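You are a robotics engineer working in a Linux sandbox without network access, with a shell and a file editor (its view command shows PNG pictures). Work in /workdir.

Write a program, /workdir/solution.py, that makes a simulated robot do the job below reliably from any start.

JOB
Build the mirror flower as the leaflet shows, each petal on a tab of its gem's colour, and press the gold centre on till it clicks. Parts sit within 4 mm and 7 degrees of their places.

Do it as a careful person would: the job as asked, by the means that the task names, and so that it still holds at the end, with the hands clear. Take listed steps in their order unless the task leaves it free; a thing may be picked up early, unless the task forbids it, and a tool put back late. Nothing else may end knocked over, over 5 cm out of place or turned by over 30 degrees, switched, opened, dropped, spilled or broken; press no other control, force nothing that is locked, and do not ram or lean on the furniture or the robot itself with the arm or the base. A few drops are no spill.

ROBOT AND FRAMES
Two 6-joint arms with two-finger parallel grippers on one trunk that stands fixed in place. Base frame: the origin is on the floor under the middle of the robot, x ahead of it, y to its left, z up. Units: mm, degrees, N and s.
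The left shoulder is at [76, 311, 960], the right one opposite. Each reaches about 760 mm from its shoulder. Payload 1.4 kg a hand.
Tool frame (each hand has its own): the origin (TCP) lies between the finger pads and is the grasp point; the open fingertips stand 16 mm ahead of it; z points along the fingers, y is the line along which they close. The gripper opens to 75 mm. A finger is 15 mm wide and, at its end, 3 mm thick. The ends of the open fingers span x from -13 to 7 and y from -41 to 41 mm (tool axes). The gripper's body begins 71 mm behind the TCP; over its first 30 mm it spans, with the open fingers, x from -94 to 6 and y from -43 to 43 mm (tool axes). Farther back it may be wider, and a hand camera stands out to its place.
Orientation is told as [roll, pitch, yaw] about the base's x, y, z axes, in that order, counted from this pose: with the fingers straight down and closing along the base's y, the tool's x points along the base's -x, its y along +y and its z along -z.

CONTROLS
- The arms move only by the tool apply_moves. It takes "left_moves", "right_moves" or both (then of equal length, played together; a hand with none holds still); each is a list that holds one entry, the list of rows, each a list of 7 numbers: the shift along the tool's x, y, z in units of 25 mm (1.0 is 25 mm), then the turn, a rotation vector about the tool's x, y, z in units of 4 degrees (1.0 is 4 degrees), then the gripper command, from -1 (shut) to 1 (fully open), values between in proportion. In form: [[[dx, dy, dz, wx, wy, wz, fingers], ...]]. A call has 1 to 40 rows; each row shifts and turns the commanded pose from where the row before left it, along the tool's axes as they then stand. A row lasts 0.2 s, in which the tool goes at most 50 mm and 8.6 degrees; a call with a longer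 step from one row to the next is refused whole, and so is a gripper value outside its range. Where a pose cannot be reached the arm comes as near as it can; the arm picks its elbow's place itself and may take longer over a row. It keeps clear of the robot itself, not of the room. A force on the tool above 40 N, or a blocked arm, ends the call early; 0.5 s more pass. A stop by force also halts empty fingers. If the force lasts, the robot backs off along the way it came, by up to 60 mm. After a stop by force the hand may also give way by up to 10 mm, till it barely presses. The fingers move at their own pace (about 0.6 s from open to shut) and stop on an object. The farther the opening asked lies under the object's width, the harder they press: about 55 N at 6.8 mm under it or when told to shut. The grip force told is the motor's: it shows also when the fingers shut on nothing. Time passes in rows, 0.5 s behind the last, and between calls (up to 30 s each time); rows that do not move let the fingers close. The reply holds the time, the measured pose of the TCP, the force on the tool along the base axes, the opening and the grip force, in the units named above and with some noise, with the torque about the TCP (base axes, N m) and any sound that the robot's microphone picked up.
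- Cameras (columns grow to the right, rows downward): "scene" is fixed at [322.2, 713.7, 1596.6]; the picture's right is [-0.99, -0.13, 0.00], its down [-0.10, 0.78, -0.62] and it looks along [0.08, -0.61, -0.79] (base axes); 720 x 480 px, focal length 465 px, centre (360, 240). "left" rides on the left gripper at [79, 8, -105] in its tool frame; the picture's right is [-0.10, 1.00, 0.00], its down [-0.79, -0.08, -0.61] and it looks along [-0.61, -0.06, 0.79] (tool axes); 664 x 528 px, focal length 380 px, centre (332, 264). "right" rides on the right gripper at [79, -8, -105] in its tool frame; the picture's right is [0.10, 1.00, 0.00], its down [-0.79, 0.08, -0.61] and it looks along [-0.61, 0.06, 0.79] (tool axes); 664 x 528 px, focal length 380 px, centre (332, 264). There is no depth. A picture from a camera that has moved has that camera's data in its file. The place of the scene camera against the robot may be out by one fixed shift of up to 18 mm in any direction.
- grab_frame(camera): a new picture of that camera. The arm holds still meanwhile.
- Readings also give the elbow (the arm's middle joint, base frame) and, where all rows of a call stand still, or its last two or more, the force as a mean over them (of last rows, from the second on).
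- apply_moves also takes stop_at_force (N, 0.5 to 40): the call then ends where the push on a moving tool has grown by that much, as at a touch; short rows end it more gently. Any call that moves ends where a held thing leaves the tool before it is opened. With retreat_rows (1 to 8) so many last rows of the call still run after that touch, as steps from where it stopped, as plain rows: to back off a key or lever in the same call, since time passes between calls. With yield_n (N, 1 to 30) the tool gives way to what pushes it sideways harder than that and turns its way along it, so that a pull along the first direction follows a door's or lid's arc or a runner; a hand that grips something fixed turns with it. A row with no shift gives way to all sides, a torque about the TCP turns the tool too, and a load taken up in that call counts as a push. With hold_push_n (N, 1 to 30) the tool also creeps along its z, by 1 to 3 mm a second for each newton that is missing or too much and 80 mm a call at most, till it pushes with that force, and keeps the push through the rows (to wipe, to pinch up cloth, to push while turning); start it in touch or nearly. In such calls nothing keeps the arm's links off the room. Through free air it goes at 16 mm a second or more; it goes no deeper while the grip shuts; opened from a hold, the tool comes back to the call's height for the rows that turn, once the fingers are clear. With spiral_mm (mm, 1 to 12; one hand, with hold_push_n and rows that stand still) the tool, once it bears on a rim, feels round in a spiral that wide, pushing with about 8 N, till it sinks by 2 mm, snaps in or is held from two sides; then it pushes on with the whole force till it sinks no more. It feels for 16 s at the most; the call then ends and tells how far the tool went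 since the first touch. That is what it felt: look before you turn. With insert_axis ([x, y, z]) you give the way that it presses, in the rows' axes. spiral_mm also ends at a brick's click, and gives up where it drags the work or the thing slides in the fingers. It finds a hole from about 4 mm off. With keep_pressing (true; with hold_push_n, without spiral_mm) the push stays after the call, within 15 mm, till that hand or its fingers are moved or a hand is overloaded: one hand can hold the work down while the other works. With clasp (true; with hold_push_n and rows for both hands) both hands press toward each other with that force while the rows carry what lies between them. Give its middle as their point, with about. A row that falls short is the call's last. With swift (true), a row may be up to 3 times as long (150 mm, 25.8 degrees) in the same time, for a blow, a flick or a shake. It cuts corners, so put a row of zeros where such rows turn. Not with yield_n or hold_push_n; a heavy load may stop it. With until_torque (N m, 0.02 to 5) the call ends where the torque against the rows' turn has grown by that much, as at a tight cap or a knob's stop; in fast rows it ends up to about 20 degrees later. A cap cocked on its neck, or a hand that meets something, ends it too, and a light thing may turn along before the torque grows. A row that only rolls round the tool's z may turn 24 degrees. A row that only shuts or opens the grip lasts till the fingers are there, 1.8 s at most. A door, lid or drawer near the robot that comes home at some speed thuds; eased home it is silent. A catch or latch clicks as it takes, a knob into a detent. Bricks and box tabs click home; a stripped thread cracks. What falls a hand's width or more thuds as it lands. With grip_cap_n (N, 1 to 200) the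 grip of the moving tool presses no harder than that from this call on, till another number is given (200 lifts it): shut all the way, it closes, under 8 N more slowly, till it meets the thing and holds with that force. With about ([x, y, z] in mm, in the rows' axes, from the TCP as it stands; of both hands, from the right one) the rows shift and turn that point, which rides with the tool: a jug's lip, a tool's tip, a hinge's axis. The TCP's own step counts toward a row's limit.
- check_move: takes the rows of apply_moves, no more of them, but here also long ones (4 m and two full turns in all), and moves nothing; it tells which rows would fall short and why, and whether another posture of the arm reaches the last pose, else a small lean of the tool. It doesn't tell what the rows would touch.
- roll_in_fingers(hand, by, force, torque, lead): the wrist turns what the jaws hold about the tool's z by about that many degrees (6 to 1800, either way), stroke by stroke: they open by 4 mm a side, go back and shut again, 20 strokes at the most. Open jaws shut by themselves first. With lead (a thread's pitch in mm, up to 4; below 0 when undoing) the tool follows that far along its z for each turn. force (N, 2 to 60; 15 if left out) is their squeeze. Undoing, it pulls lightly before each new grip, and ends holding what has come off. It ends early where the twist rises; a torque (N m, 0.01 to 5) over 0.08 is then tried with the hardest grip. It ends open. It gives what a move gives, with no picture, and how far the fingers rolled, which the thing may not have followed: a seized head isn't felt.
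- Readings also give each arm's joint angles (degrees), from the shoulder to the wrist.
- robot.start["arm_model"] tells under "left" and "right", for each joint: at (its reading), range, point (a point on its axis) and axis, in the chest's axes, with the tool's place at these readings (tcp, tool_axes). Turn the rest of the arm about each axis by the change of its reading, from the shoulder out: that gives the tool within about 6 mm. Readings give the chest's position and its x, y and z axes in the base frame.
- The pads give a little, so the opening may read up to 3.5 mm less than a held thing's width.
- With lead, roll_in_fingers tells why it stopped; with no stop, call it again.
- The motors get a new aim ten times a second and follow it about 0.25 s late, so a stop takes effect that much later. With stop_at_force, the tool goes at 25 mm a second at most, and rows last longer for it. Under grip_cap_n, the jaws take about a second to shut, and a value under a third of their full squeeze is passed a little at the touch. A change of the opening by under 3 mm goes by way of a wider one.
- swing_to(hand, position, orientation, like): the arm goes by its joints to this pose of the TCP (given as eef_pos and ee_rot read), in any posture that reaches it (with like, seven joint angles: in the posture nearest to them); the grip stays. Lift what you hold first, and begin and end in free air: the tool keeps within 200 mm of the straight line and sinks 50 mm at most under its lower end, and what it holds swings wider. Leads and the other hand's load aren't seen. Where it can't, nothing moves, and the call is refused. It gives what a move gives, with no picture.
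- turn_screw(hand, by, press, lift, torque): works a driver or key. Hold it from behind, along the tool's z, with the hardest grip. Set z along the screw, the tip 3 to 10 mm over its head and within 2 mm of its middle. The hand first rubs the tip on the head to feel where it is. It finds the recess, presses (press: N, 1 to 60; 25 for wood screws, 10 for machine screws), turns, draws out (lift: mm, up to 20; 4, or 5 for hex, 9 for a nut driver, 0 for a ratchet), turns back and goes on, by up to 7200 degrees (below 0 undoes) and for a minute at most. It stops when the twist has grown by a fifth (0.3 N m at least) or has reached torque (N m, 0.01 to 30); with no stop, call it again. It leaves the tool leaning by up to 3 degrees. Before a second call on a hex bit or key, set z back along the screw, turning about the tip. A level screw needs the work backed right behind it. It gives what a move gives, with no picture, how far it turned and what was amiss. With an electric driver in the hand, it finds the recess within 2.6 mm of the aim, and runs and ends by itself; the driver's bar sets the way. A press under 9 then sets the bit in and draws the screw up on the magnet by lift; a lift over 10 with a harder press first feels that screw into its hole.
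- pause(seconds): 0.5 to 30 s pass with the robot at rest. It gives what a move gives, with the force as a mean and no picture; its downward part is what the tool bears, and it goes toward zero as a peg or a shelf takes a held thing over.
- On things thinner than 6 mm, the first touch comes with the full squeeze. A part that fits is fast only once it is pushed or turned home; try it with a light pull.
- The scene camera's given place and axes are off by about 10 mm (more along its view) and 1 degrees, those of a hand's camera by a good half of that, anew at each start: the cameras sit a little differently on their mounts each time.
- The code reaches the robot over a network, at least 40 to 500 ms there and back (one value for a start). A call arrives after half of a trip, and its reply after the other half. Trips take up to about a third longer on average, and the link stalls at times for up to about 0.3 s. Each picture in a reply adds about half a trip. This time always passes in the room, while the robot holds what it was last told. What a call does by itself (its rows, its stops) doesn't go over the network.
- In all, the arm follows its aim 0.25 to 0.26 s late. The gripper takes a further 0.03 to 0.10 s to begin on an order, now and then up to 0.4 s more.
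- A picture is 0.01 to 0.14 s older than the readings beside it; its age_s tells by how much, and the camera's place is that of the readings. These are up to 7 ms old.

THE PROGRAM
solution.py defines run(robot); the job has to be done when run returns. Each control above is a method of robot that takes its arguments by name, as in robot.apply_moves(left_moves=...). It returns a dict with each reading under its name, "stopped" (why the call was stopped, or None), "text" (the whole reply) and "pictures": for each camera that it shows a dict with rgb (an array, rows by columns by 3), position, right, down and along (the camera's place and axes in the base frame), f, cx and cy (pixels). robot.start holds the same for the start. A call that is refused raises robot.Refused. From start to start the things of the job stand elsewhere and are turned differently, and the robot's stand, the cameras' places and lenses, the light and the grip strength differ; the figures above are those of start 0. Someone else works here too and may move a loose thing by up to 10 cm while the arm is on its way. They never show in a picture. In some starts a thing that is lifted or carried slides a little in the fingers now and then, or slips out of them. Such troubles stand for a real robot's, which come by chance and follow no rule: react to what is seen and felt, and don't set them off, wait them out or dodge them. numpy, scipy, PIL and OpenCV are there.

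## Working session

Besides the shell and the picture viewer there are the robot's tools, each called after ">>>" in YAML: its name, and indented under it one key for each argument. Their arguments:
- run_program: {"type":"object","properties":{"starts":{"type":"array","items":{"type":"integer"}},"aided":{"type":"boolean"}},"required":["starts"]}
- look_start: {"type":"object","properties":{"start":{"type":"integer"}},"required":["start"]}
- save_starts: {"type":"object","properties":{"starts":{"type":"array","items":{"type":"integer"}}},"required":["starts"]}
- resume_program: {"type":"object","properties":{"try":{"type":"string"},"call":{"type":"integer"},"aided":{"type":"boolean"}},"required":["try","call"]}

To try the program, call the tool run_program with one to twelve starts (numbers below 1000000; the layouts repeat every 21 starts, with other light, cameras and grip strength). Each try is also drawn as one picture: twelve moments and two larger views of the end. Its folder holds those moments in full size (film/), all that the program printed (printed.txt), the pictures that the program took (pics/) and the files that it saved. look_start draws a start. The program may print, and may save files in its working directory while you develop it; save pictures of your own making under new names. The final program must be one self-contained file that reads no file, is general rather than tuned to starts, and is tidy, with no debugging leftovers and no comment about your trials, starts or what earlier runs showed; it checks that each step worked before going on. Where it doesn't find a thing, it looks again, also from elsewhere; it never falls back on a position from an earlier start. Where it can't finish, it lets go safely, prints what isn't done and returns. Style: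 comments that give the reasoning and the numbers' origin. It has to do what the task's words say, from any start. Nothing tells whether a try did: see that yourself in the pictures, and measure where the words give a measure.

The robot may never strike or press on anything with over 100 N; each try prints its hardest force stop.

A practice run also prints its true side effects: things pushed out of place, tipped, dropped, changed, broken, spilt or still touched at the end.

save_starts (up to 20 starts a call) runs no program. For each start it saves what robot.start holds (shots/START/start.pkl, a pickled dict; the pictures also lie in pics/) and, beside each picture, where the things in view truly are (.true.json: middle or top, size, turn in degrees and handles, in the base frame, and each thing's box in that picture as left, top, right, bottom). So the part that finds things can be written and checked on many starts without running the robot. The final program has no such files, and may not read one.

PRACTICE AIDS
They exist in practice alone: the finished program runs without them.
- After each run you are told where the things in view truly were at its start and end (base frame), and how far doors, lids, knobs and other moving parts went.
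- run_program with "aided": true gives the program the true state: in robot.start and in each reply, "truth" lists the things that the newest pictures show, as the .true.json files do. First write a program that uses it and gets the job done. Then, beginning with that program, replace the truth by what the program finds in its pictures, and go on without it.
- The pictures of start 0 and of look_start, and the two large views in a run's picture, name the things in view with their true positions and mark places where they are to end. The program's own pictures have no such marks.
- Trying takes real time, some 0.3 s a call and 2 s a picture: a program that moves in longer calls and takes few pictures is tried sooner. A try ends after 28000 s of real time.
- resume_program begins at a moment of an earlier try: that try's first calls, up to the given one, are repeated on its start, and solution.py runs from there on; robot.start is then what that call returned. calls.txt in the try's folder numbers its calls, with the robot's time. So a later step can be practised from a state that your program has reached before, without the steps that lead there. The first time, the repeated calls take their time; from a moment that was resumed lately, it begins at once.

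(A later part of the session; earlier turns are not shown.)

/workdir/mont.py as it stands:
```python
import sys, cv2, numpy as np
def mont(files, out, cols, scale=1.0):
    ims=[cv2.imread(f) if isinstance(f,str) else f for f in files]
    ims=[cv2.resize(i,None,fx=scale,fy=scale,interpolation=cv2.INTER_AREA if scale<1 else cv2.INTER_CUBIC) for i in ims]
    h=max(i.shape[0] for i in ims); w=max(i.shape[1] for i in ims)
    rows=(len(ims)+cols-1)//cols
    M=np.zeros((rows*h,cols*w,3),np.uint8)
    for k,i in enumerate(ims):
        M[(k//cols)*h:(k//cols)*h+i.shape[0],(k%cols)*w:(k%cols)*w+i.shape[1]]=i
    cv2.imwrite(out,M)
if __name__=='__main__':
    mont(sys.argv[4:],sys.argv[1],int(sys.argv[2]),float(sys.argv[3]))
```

```bash
cd /workdir; cat src/x1.py; cat src/dev.py; cat dbg.py; cat t1.py; ls runs
```

```text
def spot_disc(picture, camera, height, yaw=None):
    """The disc's pose in the camera from the ring of red and blue tabs, or None."""
    marks = [picture.blobs(c)[0] for c in ("red", "blue")]
    if min(map(len, marks)) < 2:
        return None
    spots = [picture.on_level(camera, uv, height + TAB_TOP[c] / 2) for uv, c in zip(marks, ("red", "blue"))]
    tabs = np.array([shape.points.mean(0) for shape in DISC[:10]])
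    best = (0, None)
    for red in spots[0]:
        for angle in range(0, 360, 6):
            T = shift(*red[:2], height) @ rz(angle) @ shift(x=-SLOT)
            at = put(T, tabs)
            score = sum(np.exp(-np.square(at[c::2, None, :2] - spots[c][:, :2]).sum(2).min(1) / 50).sum() for c in (0, 1))
            best = max(best, (score, T), key=lambda b: b[0])
    if best[0] < 3.5:
        return None
    T = best[1] @ rz(72 * round(wrap((yaw or 0) - bearing(best[1][:, 0])) / 72))
    return picture.fit(DISC, inv(camera) @ T, [3, 3, 3, 15, 15, 15], (16, 10, 6, 3, 2, 2))


def facing(arm, target, distance, height, twisted, lean):
    """hand pose whose TCP is `distance` short of the target along the heading"""
    heading = bearing(target - shoulder(arm.side)) + twisted
    T = shift(*target[:2], target[2] + height) @ rz(heading) @ shift(x=-distance) @ hand(0, lean)
    while arm.room(T) < 4:
        v = T[:3, 3] - shoulder(arm.side)
        T = shift(*(-10 * v[:2] / np.hypot(*v[:2]))) @ T
    return T


def parked(arm):
    return shift(250, 470 * arm.side, 940) @ hand(20 * arm.side, 0)


def find_petals(picture, camera, colour, disc):
    out = []
    uv, areas = picture.blobs(colour)
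    for g, area in zip(picture.on_level(camera, uv, disc[2, 3] + MAT + 14), areas):
        size = picture.focal * 20 / put(inv(camera), g)[2]
        local = put(inv(disc), g)
        if not .35 < area / size ** 2 < 1.6 or np.hypot(*local[:2]) < 100 or g[0] > disc[0, 3] + 200:
            continue
        rim = outline(colour, PLATE)[::2]
        mid = rim.mean(0)
        scores = []
        poses = [shift(g[0], g[1], g[2] - 14) @ rz(a) @ shift(x=-GEM[colour]) for a in range(0, 360, 6)]
        grey = cv2.blur((picture.maps["grey"] / (picture.light + .02)).clip(-.1, .4), (3, 3))
        for T in poses:
            v = []
            for k in (.8, 1.25):
                P = put(inv(camera) @ T, mid + (rim - mid) * k)
                v.append(((sample(grey, picture.project(P)[None])[0] - .15) * picture.shows(P)).sum())
            scores.append(v[0] - v[1])
        fit = picture.fit(PART[colour], inv(camera) @ poses[np.argmax(scores)], [3, 3, 6, 5, 5, 5], (8, 5, 3, 2, 2), (GEM[colour], 0, 14))
        out.append((fit, camera @ fit.pose))
    return out


def grasp(colour, turn, lean, clear=0):
    T = hand(turn, lean)
    lowest = put(T, np.array([(6.9, 0, 14.4), (-3.9, 0, 13.8)]) - (1.5, 0, 10))[:, 2].min()
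    return shift(GEM[colour], 0, PLATE + 1 + clear - lowest) @ T @ shift(-1.5, 0, -10)


def run(robot):
    cal = Calibration()
    arms = [Arm(robot, n, cal.errors(n)) for n in ("left", "right")]
    for arm in arms:
        arm.swing(parked(arm))
        print("swing", arm.q - arm.command)
    found = {"red": [], "blue": []}
    first = True
    for arm in arms:
        arm.move(shift(300, 150 * arm.side, 960) @ hand(-30 * arm.side, 0))
        print("fingers", arm.find_fingers(), arm.mount[:3, 3], arm.gains)
        arm.aperture = 0
        for view in [None, (30, 150, 0, 0), (10, 110, 45, 10), (10, 110, -45, 10), (20, 100, 0, 30), (10, 80, 85, 0), (10, 80, -85, 0), (30, 70, 30, 25)]:
            if view:
                arm.move(facing(arm, cal.disc()[:3, 3], *view))
            else:
                arm.grip(0)
            pic = arm.look()
            fit = spot_disc(pic, arm.camera(), cal.state[2], cal.state[3])
            if fit is None or share(fit) < .5:
                print("no disc", view); continue
            ok = cal.learn(arm, fit)
            print(view, ok, round(cal.surprise, 1), round(share(fit), 2), cal.state[:4], arm.q - arm.command)
        print(arm.errors)
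        for sw in (-10, 35):
            arm.move(shift(*shoulder(arm.side)) @ rz(sw * arm.side) @ shift(270, 0, 0) @ hand(0, 0))
            pic = arm.look()
            for c in found:
                for fit, T in find_petals(pic, arm.camera(), c, cal.disc()):
                    print(c, put(T, [{"red": 65.5, "blue": 55.3}[c], 0, 0]), round(wrap(bearing(T[:, 0]) - 90)), round(slope(T), 1), fit.hits, fit.seen)
                    if share(fit) > .5 and all(gap(T @ shift(GEM[c]), U @ shift(GEM[c])) > 25 for U in found[c]):
                        found[c].append(T)
        arm.move(parked(arm))
    for arm, c in zip(arms, found):
        free = [k for k in range(10) if tab_colour(k) == c]
        for P in found[c]:
            opts = []
            for k in free:
                goal = cal.disc() @ rz(36 * k) @ shift(z=SEAT[c])
                for lean in (0, 10, 20, 30):
                    for turn in range(-135, 136, 30):
                        G = grasp(c, turn, lean)
                        if min(arm.room(P @ G), arm.room(goal @ G)) > 6:
                            opts.append((abs(turn) / 60 + lean / 15, k, turn, lean))
            if not opts:
                print("no way", c); continue
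            _, k, turn, lean = min(opts)
            free.remove(k)
            print("==", c, k, turn, lean)
            G = grasp(c, turn, lean)
            pivot = (GEM[c], 0, 14)
            arm.aperture = 40
            high = lambda T: shift(z=max(cal.state[2] + 75 - T[2, 3], 0)) @ T
            arm.move(high(P @ G), shift(z=35) @ P @ G)
            pic = arm.look()
            fit = pic.fit(PART[c], inv(arm.camera()) @ P, [3, 3, 4, 6, 6, 6], (24, 16, 10, 6, 3, 2, 2), pivot)
            P2 = arm.camera() @ fit.pose
            print("pre", untwist(inv(P @ shift(*pivot)) @ P2 @ shift(*pivot)), round(share(fit), 2), P2[2, 3] - cal.state[2], slope(P2))
            note("pre", c=c, fit=tuple(fit), mount=arm.mount)
            P = P2
            arm.move(shift(z=15) @ P @ G, shift(z=-2) @ P @ G, pace=10)
            print("down", arm.miss(P @ G, (0, 0, 10)), arm.q - arm.command)
            pic = arm.look()
            fit = pic.fit(PART[c], inv(arm.camera()) @ P, [2, 2, 2, 3, 3, 3], (8, 6, 3, 2, 2), pivot)
            print("at", untwist(inv(G) @ inv(arm.mount @ fit.pose)), round(share(fit), 2))
            note("at", c=c, fit=tuple(fit), mount=arm.mount)
            held = arm.mount @ fit.pose
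            arm.grip(0)
            arm.move(high(arm.tool()), pace=25)
            pic = arm.look()
            fit = pic.fit(PART[c], inv(arm.mount) @ held, [3, 3, 6, 3, 3, 3], (16, 10, 6, 3, 2, 2), pivot)
            note("held", c=c, fit=tuple(fit), mount=arm.mount)
            print("held", arm.opening, untwist(inv(held @ shift(*pivot)) @ arm.mount @ fit.pose @ shift(*pivot)), round(share(fit), 2))
            held = arm.mount @ fit.pose
            seat = lambda: cal.disc() @ rz(36 * k) @ shift(z=SEAT[c])
            slot = put(held, (SLOT, 0, 0))
            up = TAB_TOP[c] - SEAT[c]
            arm.move(high(seat() @ inv(held)), shift(z=up + 14) @ seat() @ inv(held))
            for n in range(3):
                pic = arm.look()
                f2 = pic.fit(PART[c], inv(arm.mount) @ held, [1, 1, 1, 1, 1, 1], (4, 2, 2), pivot)
                for sh in PART[c][::2] + [Shape("face", "", outline(c, 0))]:
                    pic.hidden |= pic.mask(inv(arm.mount) @ held, sh, 4)
                covers = [Shape("solid", "", put(rz(36 * j) @ shift(z=SEAT[tab_colour(j)]), np.vstack([outline(tab_colour(j), 0), outline(tab_colour(j), PLATE)]))) for j in range(10) if j != k and (tab_colour(j) == "red" != c or tab_colour(j) == c and j not in free)]
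                guess = inv(arm.camera()) @ cal.disc()
                fit = pic.fit(DISC, guess, [.5, .5, .5, 3, 3, 3], (8, 4, 2, 2), covers=covers)
                note("hover", c=c, k=k, fit=tuple(fit), held=held, mount=arm.mount, f2=tuple(f2))
                cal.learn(arm, fit)
                there = arm.camera() @ fit.pose @ rz(36 * k) @ shift(z=SEAT[c])
                print("hover", untwist(inv(guess) @ fit.pose), round(share(fit), 2), round(cal.surprise), "slot", untwist(inv(there @ shift(SLOT, 0, up)) @ arm.tool() @ held @ shift(SLOT)), "f2", untwist(inv(held @ shift(SLOT)) @ arm.mount @ f2.pose @ shift(SLOT)), round(share(f2), 2))
                if n == 2: break
                goal = shift(z=up + 4) @ there @ inv(held)
                if n == 0: arm.move(goal, pace=8)
                for _ in range(5):
                    print("   miss", arm.miss(goal, slot))
                    if not arm.nudge(goal, slot, np.array([1.5, 1.5, .8, .7, .7, 2])): break
            links = arm.links()
            J = slopes_of(lambda a: put(arm.tool(a) @ held, (SLOT, 0, 0)), links)
            drop = put(arm.tool() @ held, (SLOT, 0, 0))[2] - there[2, 3] + 2
            arm.follow([links + np.eye(6)[1] * drop / -J[2, 1] * t for t in np.linspace(0, 1, 9)[1:]])
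            print("in", untwist(inv(there @ shift(SLOT)) @ arm.tool() @ held @ shift(SLOT)), arm.q - arm.command, [l for l in arm.reply["text"].split("\n") if "sound" in l])
            arm.look(); note("in", c=c, k=k, held=held, mount=arm.mount)
            arm.grip(36)
            arm.move(shift(z=45) @ arm.tool(), pace=20)
            pic = arm.look()
            f2 = pic.fit(PART[c], inv(arm.camera()) @ there, [2, 2, 2, 2, 2, 2], (6, 4, 2, 2), pivot)
            print("left", untwist(inv(there @ shift(SLOT)) @ arm.camera() @ f2.pose @ shift(SLOT)), round(share(f2), 2))
            note("left", c=c, k=k, fit=tuple(f2), mount=arm.mount)
            arm.move(high(arm.tool()))
        arm.move(parked(arm))


# ---- development wrapper (not part of the final program) ----
import pickle, time, traceback
np.set_printoptions(precision=2, suppress=True, linewidth=200)
def _bare(o):
    return {**o, "pictures": {c: {k: v for k, v in p.items() if k != "rgb"} for c, p in (o.get("pictures") or {}).items()}}
class _Logged:
    def __init__(s, robot):
        s._r = robot; s.start = robot.start; s.Refused = robot.Refused; s.log = [("start", {}, _bare(robot.start))]
    def __getattr__(s, name):
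        def call(**kw):
            try: o = getattr(s._r, name)(**kw)
            except s.Refused as e:
                s.log.append((name, kw, {"refused": str(e)})); raise
            s.log.append((name, kw, _bare(o))); return o
        return call
NOTES = []
def note(tag, **kw): NOTES.append((tag, len(_R.log) - 1 if hasattr(_R, "log") else 0, kw))
_main = run
def run(robot):
    global _R
    _R = _Logged(robot); t = time.time()
    try: _main(_R)
    except Exception: traceback.print_exc(file=__import__("sys").stdout)
    finally:
        print("calls", len(_R.log), "real", round(time.time() - t), "cpu", round(time.process_time()))
        if not getattr(robot, "replay", False): pickle.dump((_R.log, NOTES), open("log.pkl", "wb"))
"""helpers for looking at logs; exec after the solution's source"""
import pickle,sys,time
from mont import mont
np.set_printoptions(precision=2,suppress=True,linewidth=220)
import glob
class Lazy(dict):
    def __missing__(s,k):
        if k!='rgb': raise KeyError(k)
        return np.ascontiguousarray(cv2.imread(s['file'])[...,::-1])
def load(run):
    d=sorted(glob.glob(f'/workdir/runs/{run}*'))[-1]
    log,N=pickle.load(open(d+'/log.pkl','rb'))
    files={c:sorted(glob.glob(f'{d}/pics/*_{c}.png'),key=lambda f:int(f.split('/')[-1].split('_')[0])) for c in('left','right','scene')}
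    want={c:sum(c in (o.get('pictures') or {}) for _,_,o in log) for c in files}
    for c in files: files[c]=[None]*(want[c]-len(files[c]))+files[c][-want[c]:] if want[c] else []
    for _,_,o in log:
        for c in list(o.get('pictures') or {}): o['pictures'][c]=Lazy(o['pictures'][c],file=files[c].pop(0))
    return log,N
def shot(log,i):
    while log[i][0] not in('grab_frame',): i-=1
    return next(iter(log[i][2]['pictures'].values()))
def draw(pic,items,z=1,col=(0,255,255)):
    im=cv2.resize(pic.rgb[...,::-1],None,fx=z,fy=z,interpolation=cv2.INTER_CUBIC)
    for shapes,T in items:
        for s in shapes:
            P=put(T,pic.rim(T,s));P=P[P[:,2]>10]
            if len(P)>2: cv2.polylines(im,[np.int32((pic.project(P).clip(-3000,3000)*z+(z-1)/2)*16)],True,col,1,cv2.LINE_AA,4)
    return im
def label(im,t):
    im=np.ascontiguousarray(im);cv2.putText(im,str(t),(4,16),0,.55,(0,0,0),3,cv2.LINE_AA);cv2.putText(im,str(t),(4,16),0,.55,(255,255,255),1,cv2.LINE_AA);return im
ONE=np.ones(3,np.float32)
exec(open('solution.py').read());exec(open('dbg.py').read())
from scipy.optimize import least_squares
L=pickle.load(open('runs/004_start0/log.pkl','rb'))
def model(x): return [Shape('solid','gold',rings([(27,0),(27,x[0]),(x[1],14)],48)),Shape('hole','gold',rings([(x[2],x[3])],48))]
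x=np.array([12,24.5,19.5,14.3]);V=[]
for i in(73,77,79,81):
    d=L[i]['o']['pictures']['right'];p=Picture(d,white_balance(d['rgb']));cam=pose(np.c_[d['right'],d['down'],d['along']],d['position'])
    im=LINEAR[p.rgb]*white_balance(d['rgb']);p.maps['gold']=im[...,0]-2.5*im[...,2]
    m=(im[...,0]>5*im[...,2])&(im[...,1]>.3*im[...,0]);n,lab,st,ce=cv2.connectedComponentsWithStats(cv2.morphologyEx(np.uint8(m),cv2.MORPH_OPEN,np.ones((3,3))));k=1+np.argmax(st[1:,4])
    print(np.median(im[lab==k],0),st[1:,4])
    g=p.on_level(cam,ce[k:k+1],757)[0];p.hidden=cv2.dilate(np.uint8(cv2.morphologyEx(np.uint8(p.light<.035),cv2.MORPH_OPEN,np.ones((5,5)))),np.ones((9,9)))>0 if i==73 else p.hidden
    T=inv(cam)@shift(g[0],g[1],748);a=np.radians(np.arange(0,360,20));Dn=np.c_[np.cos(a),np.sin(a)];sup=(np.argwhere(lab==k)[:,::-1]@Dn.T).max(0)
    T=shift(*least_squares(lambda t:(p.project(put(shift(*t)@T,model(x)[0].points))@Dn.T).max(0)-sup,np.zeros(3),loss='soft_l1').x)@T
    V.append([p,T])
for it in range(3):
    for v in V:
        f=v[0].fit(model(x),v[1],[3,3,.1,8,8,8],(6,3,2,2) if it==0 else (3,2),(0,0,7));v[1]=f.pose;print(f.hits,f.seen,np.sqrt(np.diag(f.cov)))
    E=[v[0].edges(v[1],model(x),2,()) for v in V[1:]]
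    def res(y):
        out=[]
        for k,(v,(X,n,uv,ok,w)) in enumerate(zip(V[1:],E)):
            r=np.hypot(X[:,0],X[:,1]);z=X[:,2]
            r2=np.where(w==1,y[2],np.where(z>x[0],np.interp(z,[x[0],14],[27,y[1]]),27));z2=np.where(w==1,y[3],np.interp(z,[0,x[0],14],[0,y[0],14]))
            Y=np.c_[X[:,:2]*(r2/r)[:,None],z2]
            out.append((((uv-v[0].project(put(v[1]@twist(y[4+6*k:10+6*k]),Y)))*n).sum(1))[ok])
        return np.r_[np.concatenate(out),y[4:]*.1,(y[:4]-x)*.3]
    r=least_squares(res,np.r_[x,np.zeros(18)],loss='soft_l1',f_scale=.3);x=r.x[:4];print(x,np.median(abs(r.fun)))
ims=[]
for p,T in V:
    u,v=p.project(put(T,[0,0,7]))*3;ims.append(cv2.getRectSubPix(draw(p,[(model(x),T)],3,(255,0,255)),(600,480),(float(u),float(v))))
mont(ims,'v/t.png',2)
002_start1
003_start0
004_start0
005_start0
005_start15
005_start5
006_start0
006_start2
007_start0
```

View /workdir/v/t.png

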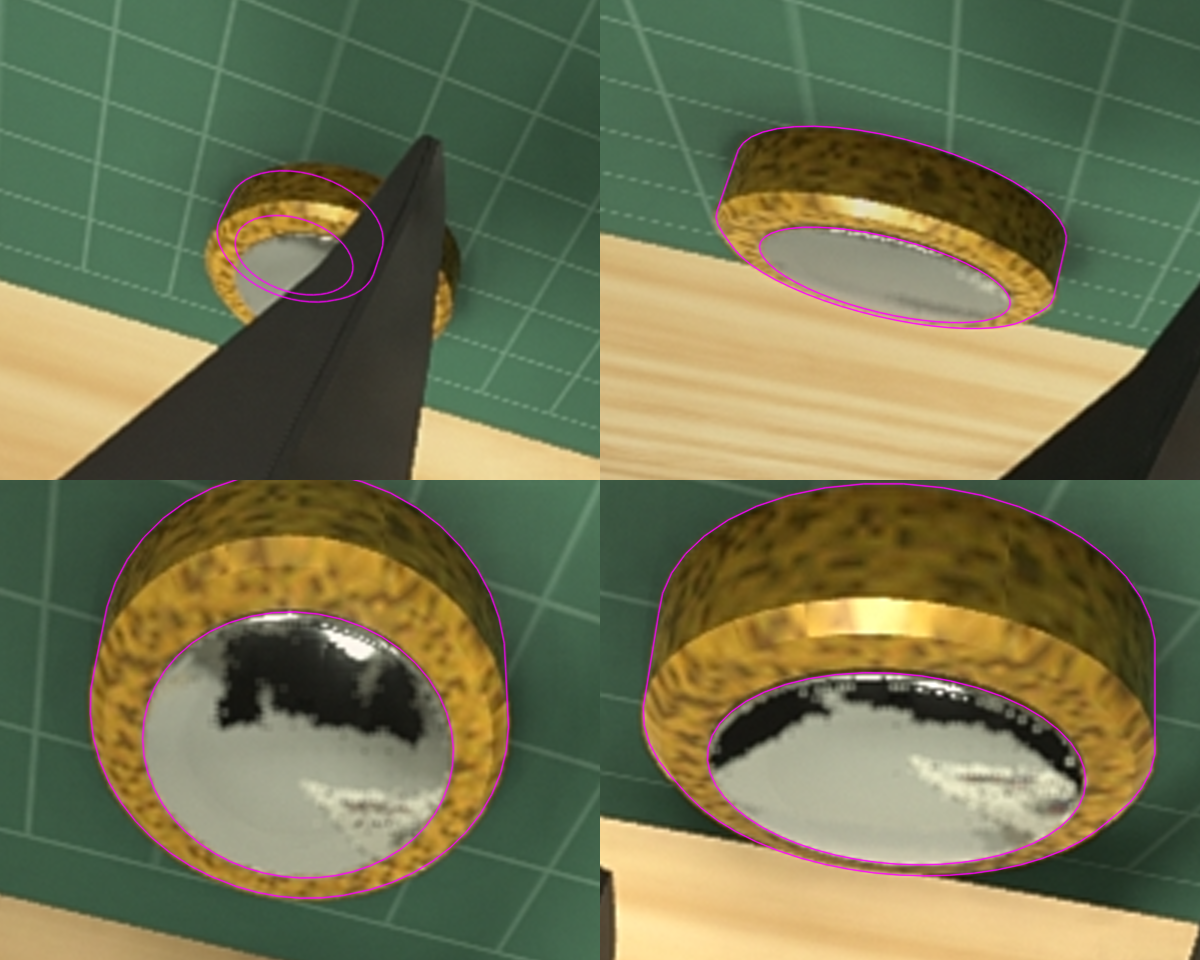

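View /workdir/start0/pics/000_scene.png

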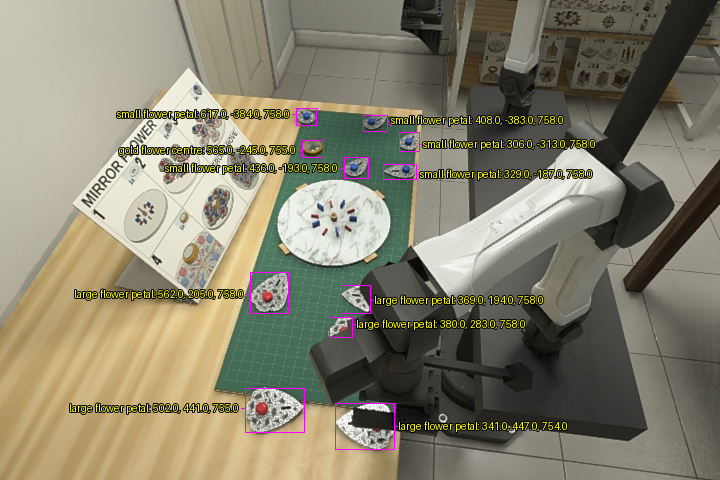

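```bash
cd /workdir; ls runs/007_start0 runs/007_start0/film; ls runs/007_start0/pics | wc -l; cat runs/007_start0/printed.txt | head -120; cat shots/0/pics/*scene.true.json | head -c 2500
```

```text
runs/007_start0:
calls.txt
film
film.png
pics
printed.txt
solution.py

runs/007_start0/film:
00_0s.png
01_31s.png
02_56s.png
03_88s.png
04_113s.png
05_148s.png
06_177s.png
07_231s.png
08_271s.png
09_346s.png
10_409s.png
11_482s.png
194
swing [ 0.54 -0.19 -1.04  1.59  1.   -2.56]
swing [ 0.22  0.4  -0.92  2.05  0.48 -2.38]
fingers True [  82.63    1.77 -107.25] [0.99 1.   1.08]
no disc None
(30, 150, 0, 0) True 1.5 0.93 [464.98   5.05 756.19   1.7 ] [-0.51 -1.73  1.37 -0.93 -1.16  0.66]
(10, 110, 45, 10) True 3.2 0.87 [464.82   2.8  753.55   0.18] [-0.51 -1.89  1.59  0.3  -1.18 -0.72]
(10, 110, -45, 10) True 3.9 0.84 [465.47   2.29 752.38   0.21] [-0.4  -1.16  0.15 -0.62  0.87  0.59]
(20, 100, 0, 30) True 6.1 0.94 [463.67   2.84 758.54   0.43] [-0.4   2.12 -1.24  1.44 -0.89 -0.69]
(10, 80, 85, 0) True 3.6 0.85 [464.18   1.42 756.6    0.24] [ 0.47  1.03 -0.33  0.96  0.98 -0.88]
(10, 80, -85, 0) True 3.7 0.86 [463.78   1.92 757.95   0.24] [-0.38  2.56 -1.37  1.45  0.83  1.03]
(30, 70, 30, 25) True 1.5 0.91 [463.72   1.79 758.43   0.2 ] [-0.47  2.25 -1.2   1.22 -1.12 -0.91]
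[ 0.23  0.54 -0.14  1.28  1.59 -1.11 -0.03 -0.36 -0.34 -0.27 -0.12 -0.03  0.01 -0.   -0.   -0.07  0.26  0.02 -0.35 -0.03 -0.38]
red [334.74 450.3  747.65] 91 1.5 [49. 19. 11.] [75 20 21]
red [363.43 199.18 748.99] 90 0.6 [99. 13. 17.] [101  13  27]
red [374.52 287.45 749.13] -90 0.3 [100.  16.  16.] [102  16  25]
red [493.69 442.21 748.77] -79 3.0 [41. 11. 17.] [80 11 23]
red [ 565.85 -218.88  748.35] 36 0.0 [1. 0. 4.] [50  2 17]
blue [ 430.58 -179.85  748.99] -18 0.7 [21.  0. 12.] [21  0 13]
red [370.62 291.6  746.5 ] -90 0.8 [113.  18.  21.] [114  18  30]
red [331.82 453.11 745.19] 93 3.4 [95. 13. 18.] [101  13  29]
red [542.67 217.59 750.5 ] -14 1.6 [32.  0.  9.] [33  0 11]
red [486.76 446.48 748.81] -80 2.6 [44.  8. 16.] [69  9 18]
fingers True [  83.35   -9.66 -108.07] [0.94 1.   1.21]
no disc None
(30, 150, 0, 0) True 2.6 0.86 [466.67   5.06 759.78   0.67] [-0.43 -1.43  0.96 -1.22 -0.89  0.72]
(10, 110, 45, 10) True 4.0 0.81 [468.51   6.69 759.28   1.  ] [ 0.46 -1.92  1.23 -1.34  1.08  0.66]
(10, 110, -45, 10) True 2.1 0.81 [469.38   7.28 759.12   1.16] [ 0.39  0.38 -0.86 -0.55 -0.84 -0.94]
(20, 100, 0, 30) True 3.5 0.82 [469.54   6.9  757.91   1.15] [ 0.41  2.31 -1.17  1.65  1.08  0.78]
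(10, 80, 85, 0) True 0.4 0.82 [469.54   6.84 758.01   1.16] [-0.42  2.04 -1.66  1.29 -0.88  0.67]
(10, 80, -85, 0) True 2.1 0.8 [469.21   6.64 758.21   1.1 ] [ 0.44  1.97  0.05  0.55  0.89 -0.92]
(30, 70, 30, 25) True 0.8 0.86 [469.15   6.58 757.95   1.08] [ 0.44  2.37 -1.04  1.47  1.07  0.85]
[ 1.15  0.15 -0.02 -1.8   1.15 -1.11  0.26 -0.09 -0.36 -0.41 -0.3  -0.03 -0.8   1.05 -0.01 -0.17  0.18 -0.04 -0.68  0.27 -0.31]
red [ 536.65 -268.27  748.43] -54 0.0 [0. 0. 3.] [47 10 11]
red [553.99 199.89 748.94] -15 0.7 [43.  6. 10.] [43  6 15]
blue [ 313.26 -311.81  749.79] -22 0.9 [95. 21. 18.] [98 21 29]
blue [ 332.77 -187.36  749.79] 99 0.4 [84. 16. 18.] [84 16 27]
blue [ 415.78 -379.69  749.46] -43 1.1 [80. 17. 16.] [80 17 25]
blue [ 439.9  -190.86  747.88] -29 0.3 [48. 12. 14.] [48 12 20]
blue [ 621.49 -376.83  749.2 ] 43 0.3 [47.  5. 14.] [47  5 19]
red [ 542.66 -240.1   747.53] -162 0.1 [1. 0. 7.] [47  0 22]
blue [ 311.69 -314.63  748.57] -22 0.5 [83. 20. 22.] [85 21 34]
blue [ 413.93 -382.6   748.52] -43 1.0 [71. 14. 20.] [71 14 26]
blue [ 617.51 -380.64  749.06] 43 0.4 [43.  8. 12.] [44  8 19]
== red 2 -45 0
pre [-0.32  0.57  0.4   1.26 -0.41  1.14] 0.09 -9.584654834064168 0.8512708365941433
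down [-0.01 -0.02 -0.19  1.02  0.16  3.05] [ 0.32 -1.43 -0.45  0.83  1.06 -0.63]
at [-0.03 -0.27  0.26 -0.58  0.9   2.78] 0.08
held 0.1 [ 0.76 -0.05  0.92 -0.57  0.96 -0.57] 0.09
hover [ 0.15 -0.01 -0.09 -0.93  0.51 -1.24] 0.75 4 slot [-0.2   0.11  0.36 -0.18 -2.57 17.17] f2 [ 0.02 -0.    0.02  0.05  0.05 -0.01] 0.01
   miss [ 0.29  0.29  0.07 -1.24  1.06 -0.71]
   miss [ 0.13 -0.06  0.99  1.7  -0.37  1.69]
   miss [-0.02  0.01  0.    0.73  0.51  2.15]
   miss [-0.59  0.28 -0.54 -0.77 -0.83  3.16]
   miss [-0.15 -0.01 -0.18  0.61  0.53  3.5 ]
hover [ 0.23  0.07 -0.09 -0.85  0.55 -0.38] 0.82 4 slot [ 0.   -0.4  -0.5   0.89  1.27  0.  ] f2 [ 0.01  0.11  0.1  -0.13 -0.05  0.01] 0.08
   miss [-0.39  0.11  0.5   0.94 -1.19  3.99]
   miss [-0.12  0.35  0.34  0.22 -0.08  1.96]
hover [ 0.18  0.   -0.01 -0.47  0.35 -0.5 ] 0.81 2 slot [-0.24 -0.22 -0.39  0.08  0.33  2.22] f2 [-0.04  0.18  0.08 -0.38 -0.07 -0.07] 0.04
in [ 0.73 -0.27 -0.51 -0.62  3.87  3.28] [-0.26 -2.23  0.22  0.16  0.47 -0.33] []
left [-0.18  0.03 -0.13 -0.07 -0.16  0.23] 0.11
== red 4 75 0
pre [ 0.11  0.26  0.62 -3.86  0.89  1.49] 0.96 -9.976437848682963 0.4042726022686248
down [-0.12 -0.39  0.29  2.57  0.81 -0.01] [ 0.68 -1.84 -0.75  1.92  0.47  0.73]
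at [ 0.43  0.08  0.4  -1.88 -2.11 -0.37] 0.94
held 18.8 [-0.16 -0.46 -0.03  2.02 -0.81 -0.02] 0.96
hover [-0.23 -0.14 -0.19 -0.57 -1.9   0.42] 0.77 6 slot [ 0.14 -0.21  0.16 -0.06  0.92 13.07] f2 [ 0.03 -0.11 -0.06  0.01  0.07 -0.11] 0.77
   miss [ 0.19  0.   -0.13 -0.27  1.28 -0.7 ]
   miss [ 0.12 -0.   -1.13  1.18 -0.1   1.33]
   miss [-0.1   0.25 -0.21 -0.23 -1.04  1.22]
   miss [-0.13  0.22  0.23  0.02  0.02  1.43]
hover [-0.15 -0.09 -0.04 -0.6  -0.94  0.51] 0.81 3 slot [-0.24  0.08 -0.28 -0.24 -0.07  2.33] f2 [-0.03  0.04 -0.05 -0.08  0.09 -0.14] 0.77
   miss [-0.15  0.21  0.28 -0.23  0.06  1.67]
hover [-0.11 -0.07 -0.02 -0.33 -0.73  0.46] 0.81 2 slot [-0.24  0.07 -0.28 -0.18 -0.06  2.24] f2 [-0.06  0.02 -0.05 -0.07  0.07 -0.12] 0.77
in [-0.39 -0.85 -0.3   2.46 -0.73  1.23] [ 0.05 -1.86 -0.31 -0.07  0.51  0.4 ] []
left [ 0.1  -0.56 -0.47  2.71 -0.85  0.69] 0.81
== red 6 15 0
pre [ 0.53  0.16  0.85  1.23  2.46 -1.2 ] 0.95 -10.831557445183876 0.7863401971473385
down [-0.27 -0.   -0.1   0.71  0.23 -0.25] [ 0.53 -1.88 -0.63  1.45 -0.8  -0.49]
at [-0.16 -0.08 -0.04  0.66  0.43 -0.52] 0.95
held 19.1 [ 0.25 -0.06 -0.62 -0.48  0.28  0.14] 0.97
hover [-0.23  0.02 -0.04 -2.11  0.44  1.73] 0.92 31 slot [ 0.03 -0.09  0.04  0.58  3.27 13.48] f2 [-0.14  0.05  0.01 -0.   -0.01  0.03] 0.65
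   miss [ 0.18  0.21  0.09 -0.41  2.94  0.58]
   miss [-1.23 -0.18 -0.18  2.6  -3.79  0.6 ]
   miss [-0.38  0.29 -0.16  0.23  0.23  0.87]
hover [-0.18 -0.04 -0.07 -1.58 -0.46  1.48] 0.86 18 slot [-0.16  0.37  0.22 -0.51 -0.17  3.16] f2 [ 0.07  0.03  0.08  0.02  0.01 -0.09] 0.6
   miss [-0.36  0.2  -0.22 -0.3  -0.48  0.84]
hover [-0.15 -0.01 -0.05 -0.97 -0.44  1.28] 0.84 11 slot [-0.15  0.37  0.22 -0.48 -0.23  3.14] f2 [ 0.04  0.09  0.14  0.01  0.01 -0.04] 0.6
in [-0.8   0.32 -0.12 -0.95 -0.94  1.53] [-0.05 -1.94 -0.68 -0.28  0.37  0.13] []
left [ 0.18  0.06  0.28 -1.49 -0.87  1.22] 0.66
== red 0 -15 30
pre [-4.41 -0.55 -0.27  1.92  4.01 -0.91] 0.91 -11.776616844235377 6.709841907989106
down [-0.33  0.24 -0.1  -0.47 -1.07 -0.6 ] [ 0.41 -1.86 -0.61  1.08  1.24  0.71]
at [-0.29 -0.11  0.1  -1.26  0.79 -1.11] 0.81
held 19.0 [ 0.38 -0.07  0.29  0.24  0.84  0.27] 0.79
hover [-0.   -0.08  0.23 -1.26  0.69 -0.19] 0.95 10 slot [-0.14 -0.22 -0.22  1.65 -2.74 16.35] f2 [-0.2   0.11 -0.04 -0.04  0.04 -0.  ] 0.68
   miss [-0.01  0.47 -0.18 -1.29  1.01 -2.34]
   miss [-0.49 -0.12 -0.16  0.46 -0.79  4.11]
   miss [-0.49 -0.18 -0.25  0.53 -1.31  4.13]
   miss [-0.01 -0.07  0.    0.39 -0.05  2.18]
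hover [ 0.   -0.05  0.26 -0.23  1.33 -0.37] 0.89 8 slot [-0.02  0.02 -0.05 -0.83 -0.91  2.1 ] f2 [-0.18  0.05 -0.03 -0.08  0.02  0.05] 0.69
   miss [ 0.02 -0.02  0.05  0.82  0.92  1.9 ]
   miss [-0.48  0.27 -0.26 -0.45 -0.64  1.68]
hover [ 0.1  -0.03  0.23  0.12  1.22 -0.11] 0.89 5 slot [ 0.36 -0.28  0.26  0.29  0.54  2.13] f2 [-0.16  0.09 -0.06 -0.08  0.02  0.05] 0.68
in [ 0.38 -0.21  0.19 -0.69  0.08  6.88] [ 0.37 -2.64 -0.13  0.07 -0.2   0.4 ] []
left [-0.36 -0.06  0.29 -0.62  0.96  1.36] 0.53
== red 8 -15 30
pre [-0.47 -1.42  2.02 -0.19  1.54  3.34] 0.11 -9.643274101214956 1.7338785056134658
down [-0.07  0.53  0.12 -1.88  1.15 -8.87] [-0.31 -2.47 -1.3   2.25 -0.89 -0.71]
at [ 0.56 -0.6   0.33 -3.65 -2.01 -7.13] 0.05
held 0.2 [ 0.09 -0.55 -0.24 -0.76  0.18 -0.24] 0.05
hover [-0.08 -0.25 -0.05  1.21  0.53  0.12] 0.96 4 slot [ 0.18  0.02  0.35  1.75  0.92 14.69] f2 [-0.03 -0.05 -0.02 -0.    0.01 -0.02] 0.03
   miss [ 0.15  0.32 -0.11 -1.46  2.76 -1.24]
   miss [-1.48 -0.97 -0.13  5.36 -5.19  4.87]
   miss [-0.7  -0.06  0.01  0.74 -2.21  4.34]
   miss [-0.16 -0.21  0.21  1.21 -0.24  2.76]
   miss [-0.42 -0.02  0.09  0.36 -1.01  2.52]
hover [-0.21 -0.16  0.15  0.74 -0.09  0.01] 0.88 4 slot [ 0.24  0.31 -0.35 -0.49  0.1   1.64] f2 [ 0.07 -0.06  0.21 -0.28 -0.18 -0.25] 0.03
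   miss [-0.37  0.12  0.35  0.09 -0.54  2.37]
   miss [-0.46 -0.2   0.01  1.53 -0.18  2.22]
   miss [-0.48  0.12  0.27  0.44 -0.48  1.91]
{"time_s": 0.0, "things": [{"name": "large flower petal", "centre": [502.0, 441.0, 755.0], "size": [74.0, 103.0, 20.0], "yaw": -79.0, "tilt": 8, "foot_top_z": [739.0, 771.0], "box": [245, 388, 304, 432]}, {"name": "large flower petal", "centre": [380.0, 283.0, 758.0], "size": [74.0, 103.0, 20.0], "yaw": -90.0, "tilt": 0, "foot_top_z": [748.0, 768.0], "box": [329, 317, 352, 337]}, {"name": "large flower petal", "centre": [369.0, 194.0, 758.0], "size": [74.0, 103.0, 20.0], "yaw": 90.0, "tilt": 0, "foot_top_z": [748.0, 768.0], "box": [341, 285, 370, 313]}, {"name": "large flower petal", "centre": [341.0, 447.0, 754.0], "size": [74.0, 103.0, 20.0], "yaw": 93.0, "tilt": 7, "foot_top_z": [739.0, 769.0], "box": [335, 403, 394, 449]}, {"name": "large flower petal", "centre": [562.0, 205.0, 758.0], "size": [74.0, 103.0, 20.0], "yaw": -16.0, "tilt": 0, "foot_top_z": [748.0, 768.0], "box": [250, 272, 288, 313]}, {"name": "small flower petal", "centre": [329.0, -187.0, 758.0], "size": [50.0, 83.0, 20.0], "yaw": 98.0, "tilt": 0, "foot_top_z": [748.0, 768.0], "box": [383, 164, 416, 179]}, {"name": "small flower petal", "centre": [436.0, -193.0, 758.0], "size": [50.0, 83.0, 20.0], "yaw": -31.0, "tilt": 0, "foot_top_z": [748.0, 768.0], "box": [344, 157, 368, 178]}, {"name": "small flower petal", "centre": [408.0, -383.0, 758.0], "size": [50.0, 83.0, 20.0], "yaw": -45.0, "tilt": 0, "foot_top_z": [748.0, 768.0], "box": [363, 115, 387, 131]}, {"name": "small flower petal", "centre": [306.0, -313.0, 758.0], "size": [50.0, 83.0, 20.0], "yaw": -23.0, "tilt": 0, "foot_top_z": [748.0, 768.0], "box": [399, 132, 419, 151]}, {"name": "small flower petal", "centre":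 [617.0, -384.0, 758.0], "size": [50.0, 83.0, 20.0], "yaw": 42.0, "tilt": 0, "foot_top_z": [748.0, 768.0], "box": [296, 108, 316, 125]}, {"name": "gold flower centre", "centre": [565.0, -245.0, 755.0], "size": [54.0, 54.0, 14.0], "yaw": -50.0, "tilt": 0, "foot_top_z": [748.0, 762.0], "box": [302, 140, 323, 157]}]}
```

```bash
cd /workdir; head -30 runs/007_start0/calls.txt | cut -c1-200; grep -c grab_frame runs/007_start0/calls.txt; ls runs/007_start0/pics | head -20; cd runs/007_start0/pics; python3 ../../../mont.py ../../../v/t.png 4 0.5 $(ls *left.png | head -12)
```

```text
1 0.9 s swing_to
2 1.8 s swing_to
3 6.2 s apply_moves
4 6.2 s grab_frame
5 8.4 s apply_moves
6 8.5 s grab_frame
7 11.9 s apply_moves
8 12.0 s grab_frame
9 15.7 s apply_moves
10 15.8 s grab_frame
11 21.4 s apply_moves
12 21.5 s grab_frame
13 25.5 s apply_moves
14 25.6 s grab_frame
15 31.2 s apply_moves
16 31.3 s grab_frame
17 40.0 s apply_moves
18 40.1 s grab_frame
19 46.8 s apply_moves
20 46.9 s grab_frame
21 51.5 s apply_moves
22 51.6 s grab_frame
23 55.7 s apply_moves
24 55.8 s grab_frame
25 58.5 s apply_moves
26 62.9 s apply_moves
27 63.0 s grab_frame
28 65.1 s apply_moves
29 65.2 s grab_frame
30 68.6 s apply_moves
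94
000_left.json
000_left.png
000_right.json
000_right.png
000_scene.json
000_scene.png
005_left.json
005_left.png
007_left.json
007_left.png
010_left.json
010_left.png
012_left.json
012_left.png
015_left.json
015_left.png
017_left.json
017_left.png
020_left.json
020_left.png
```

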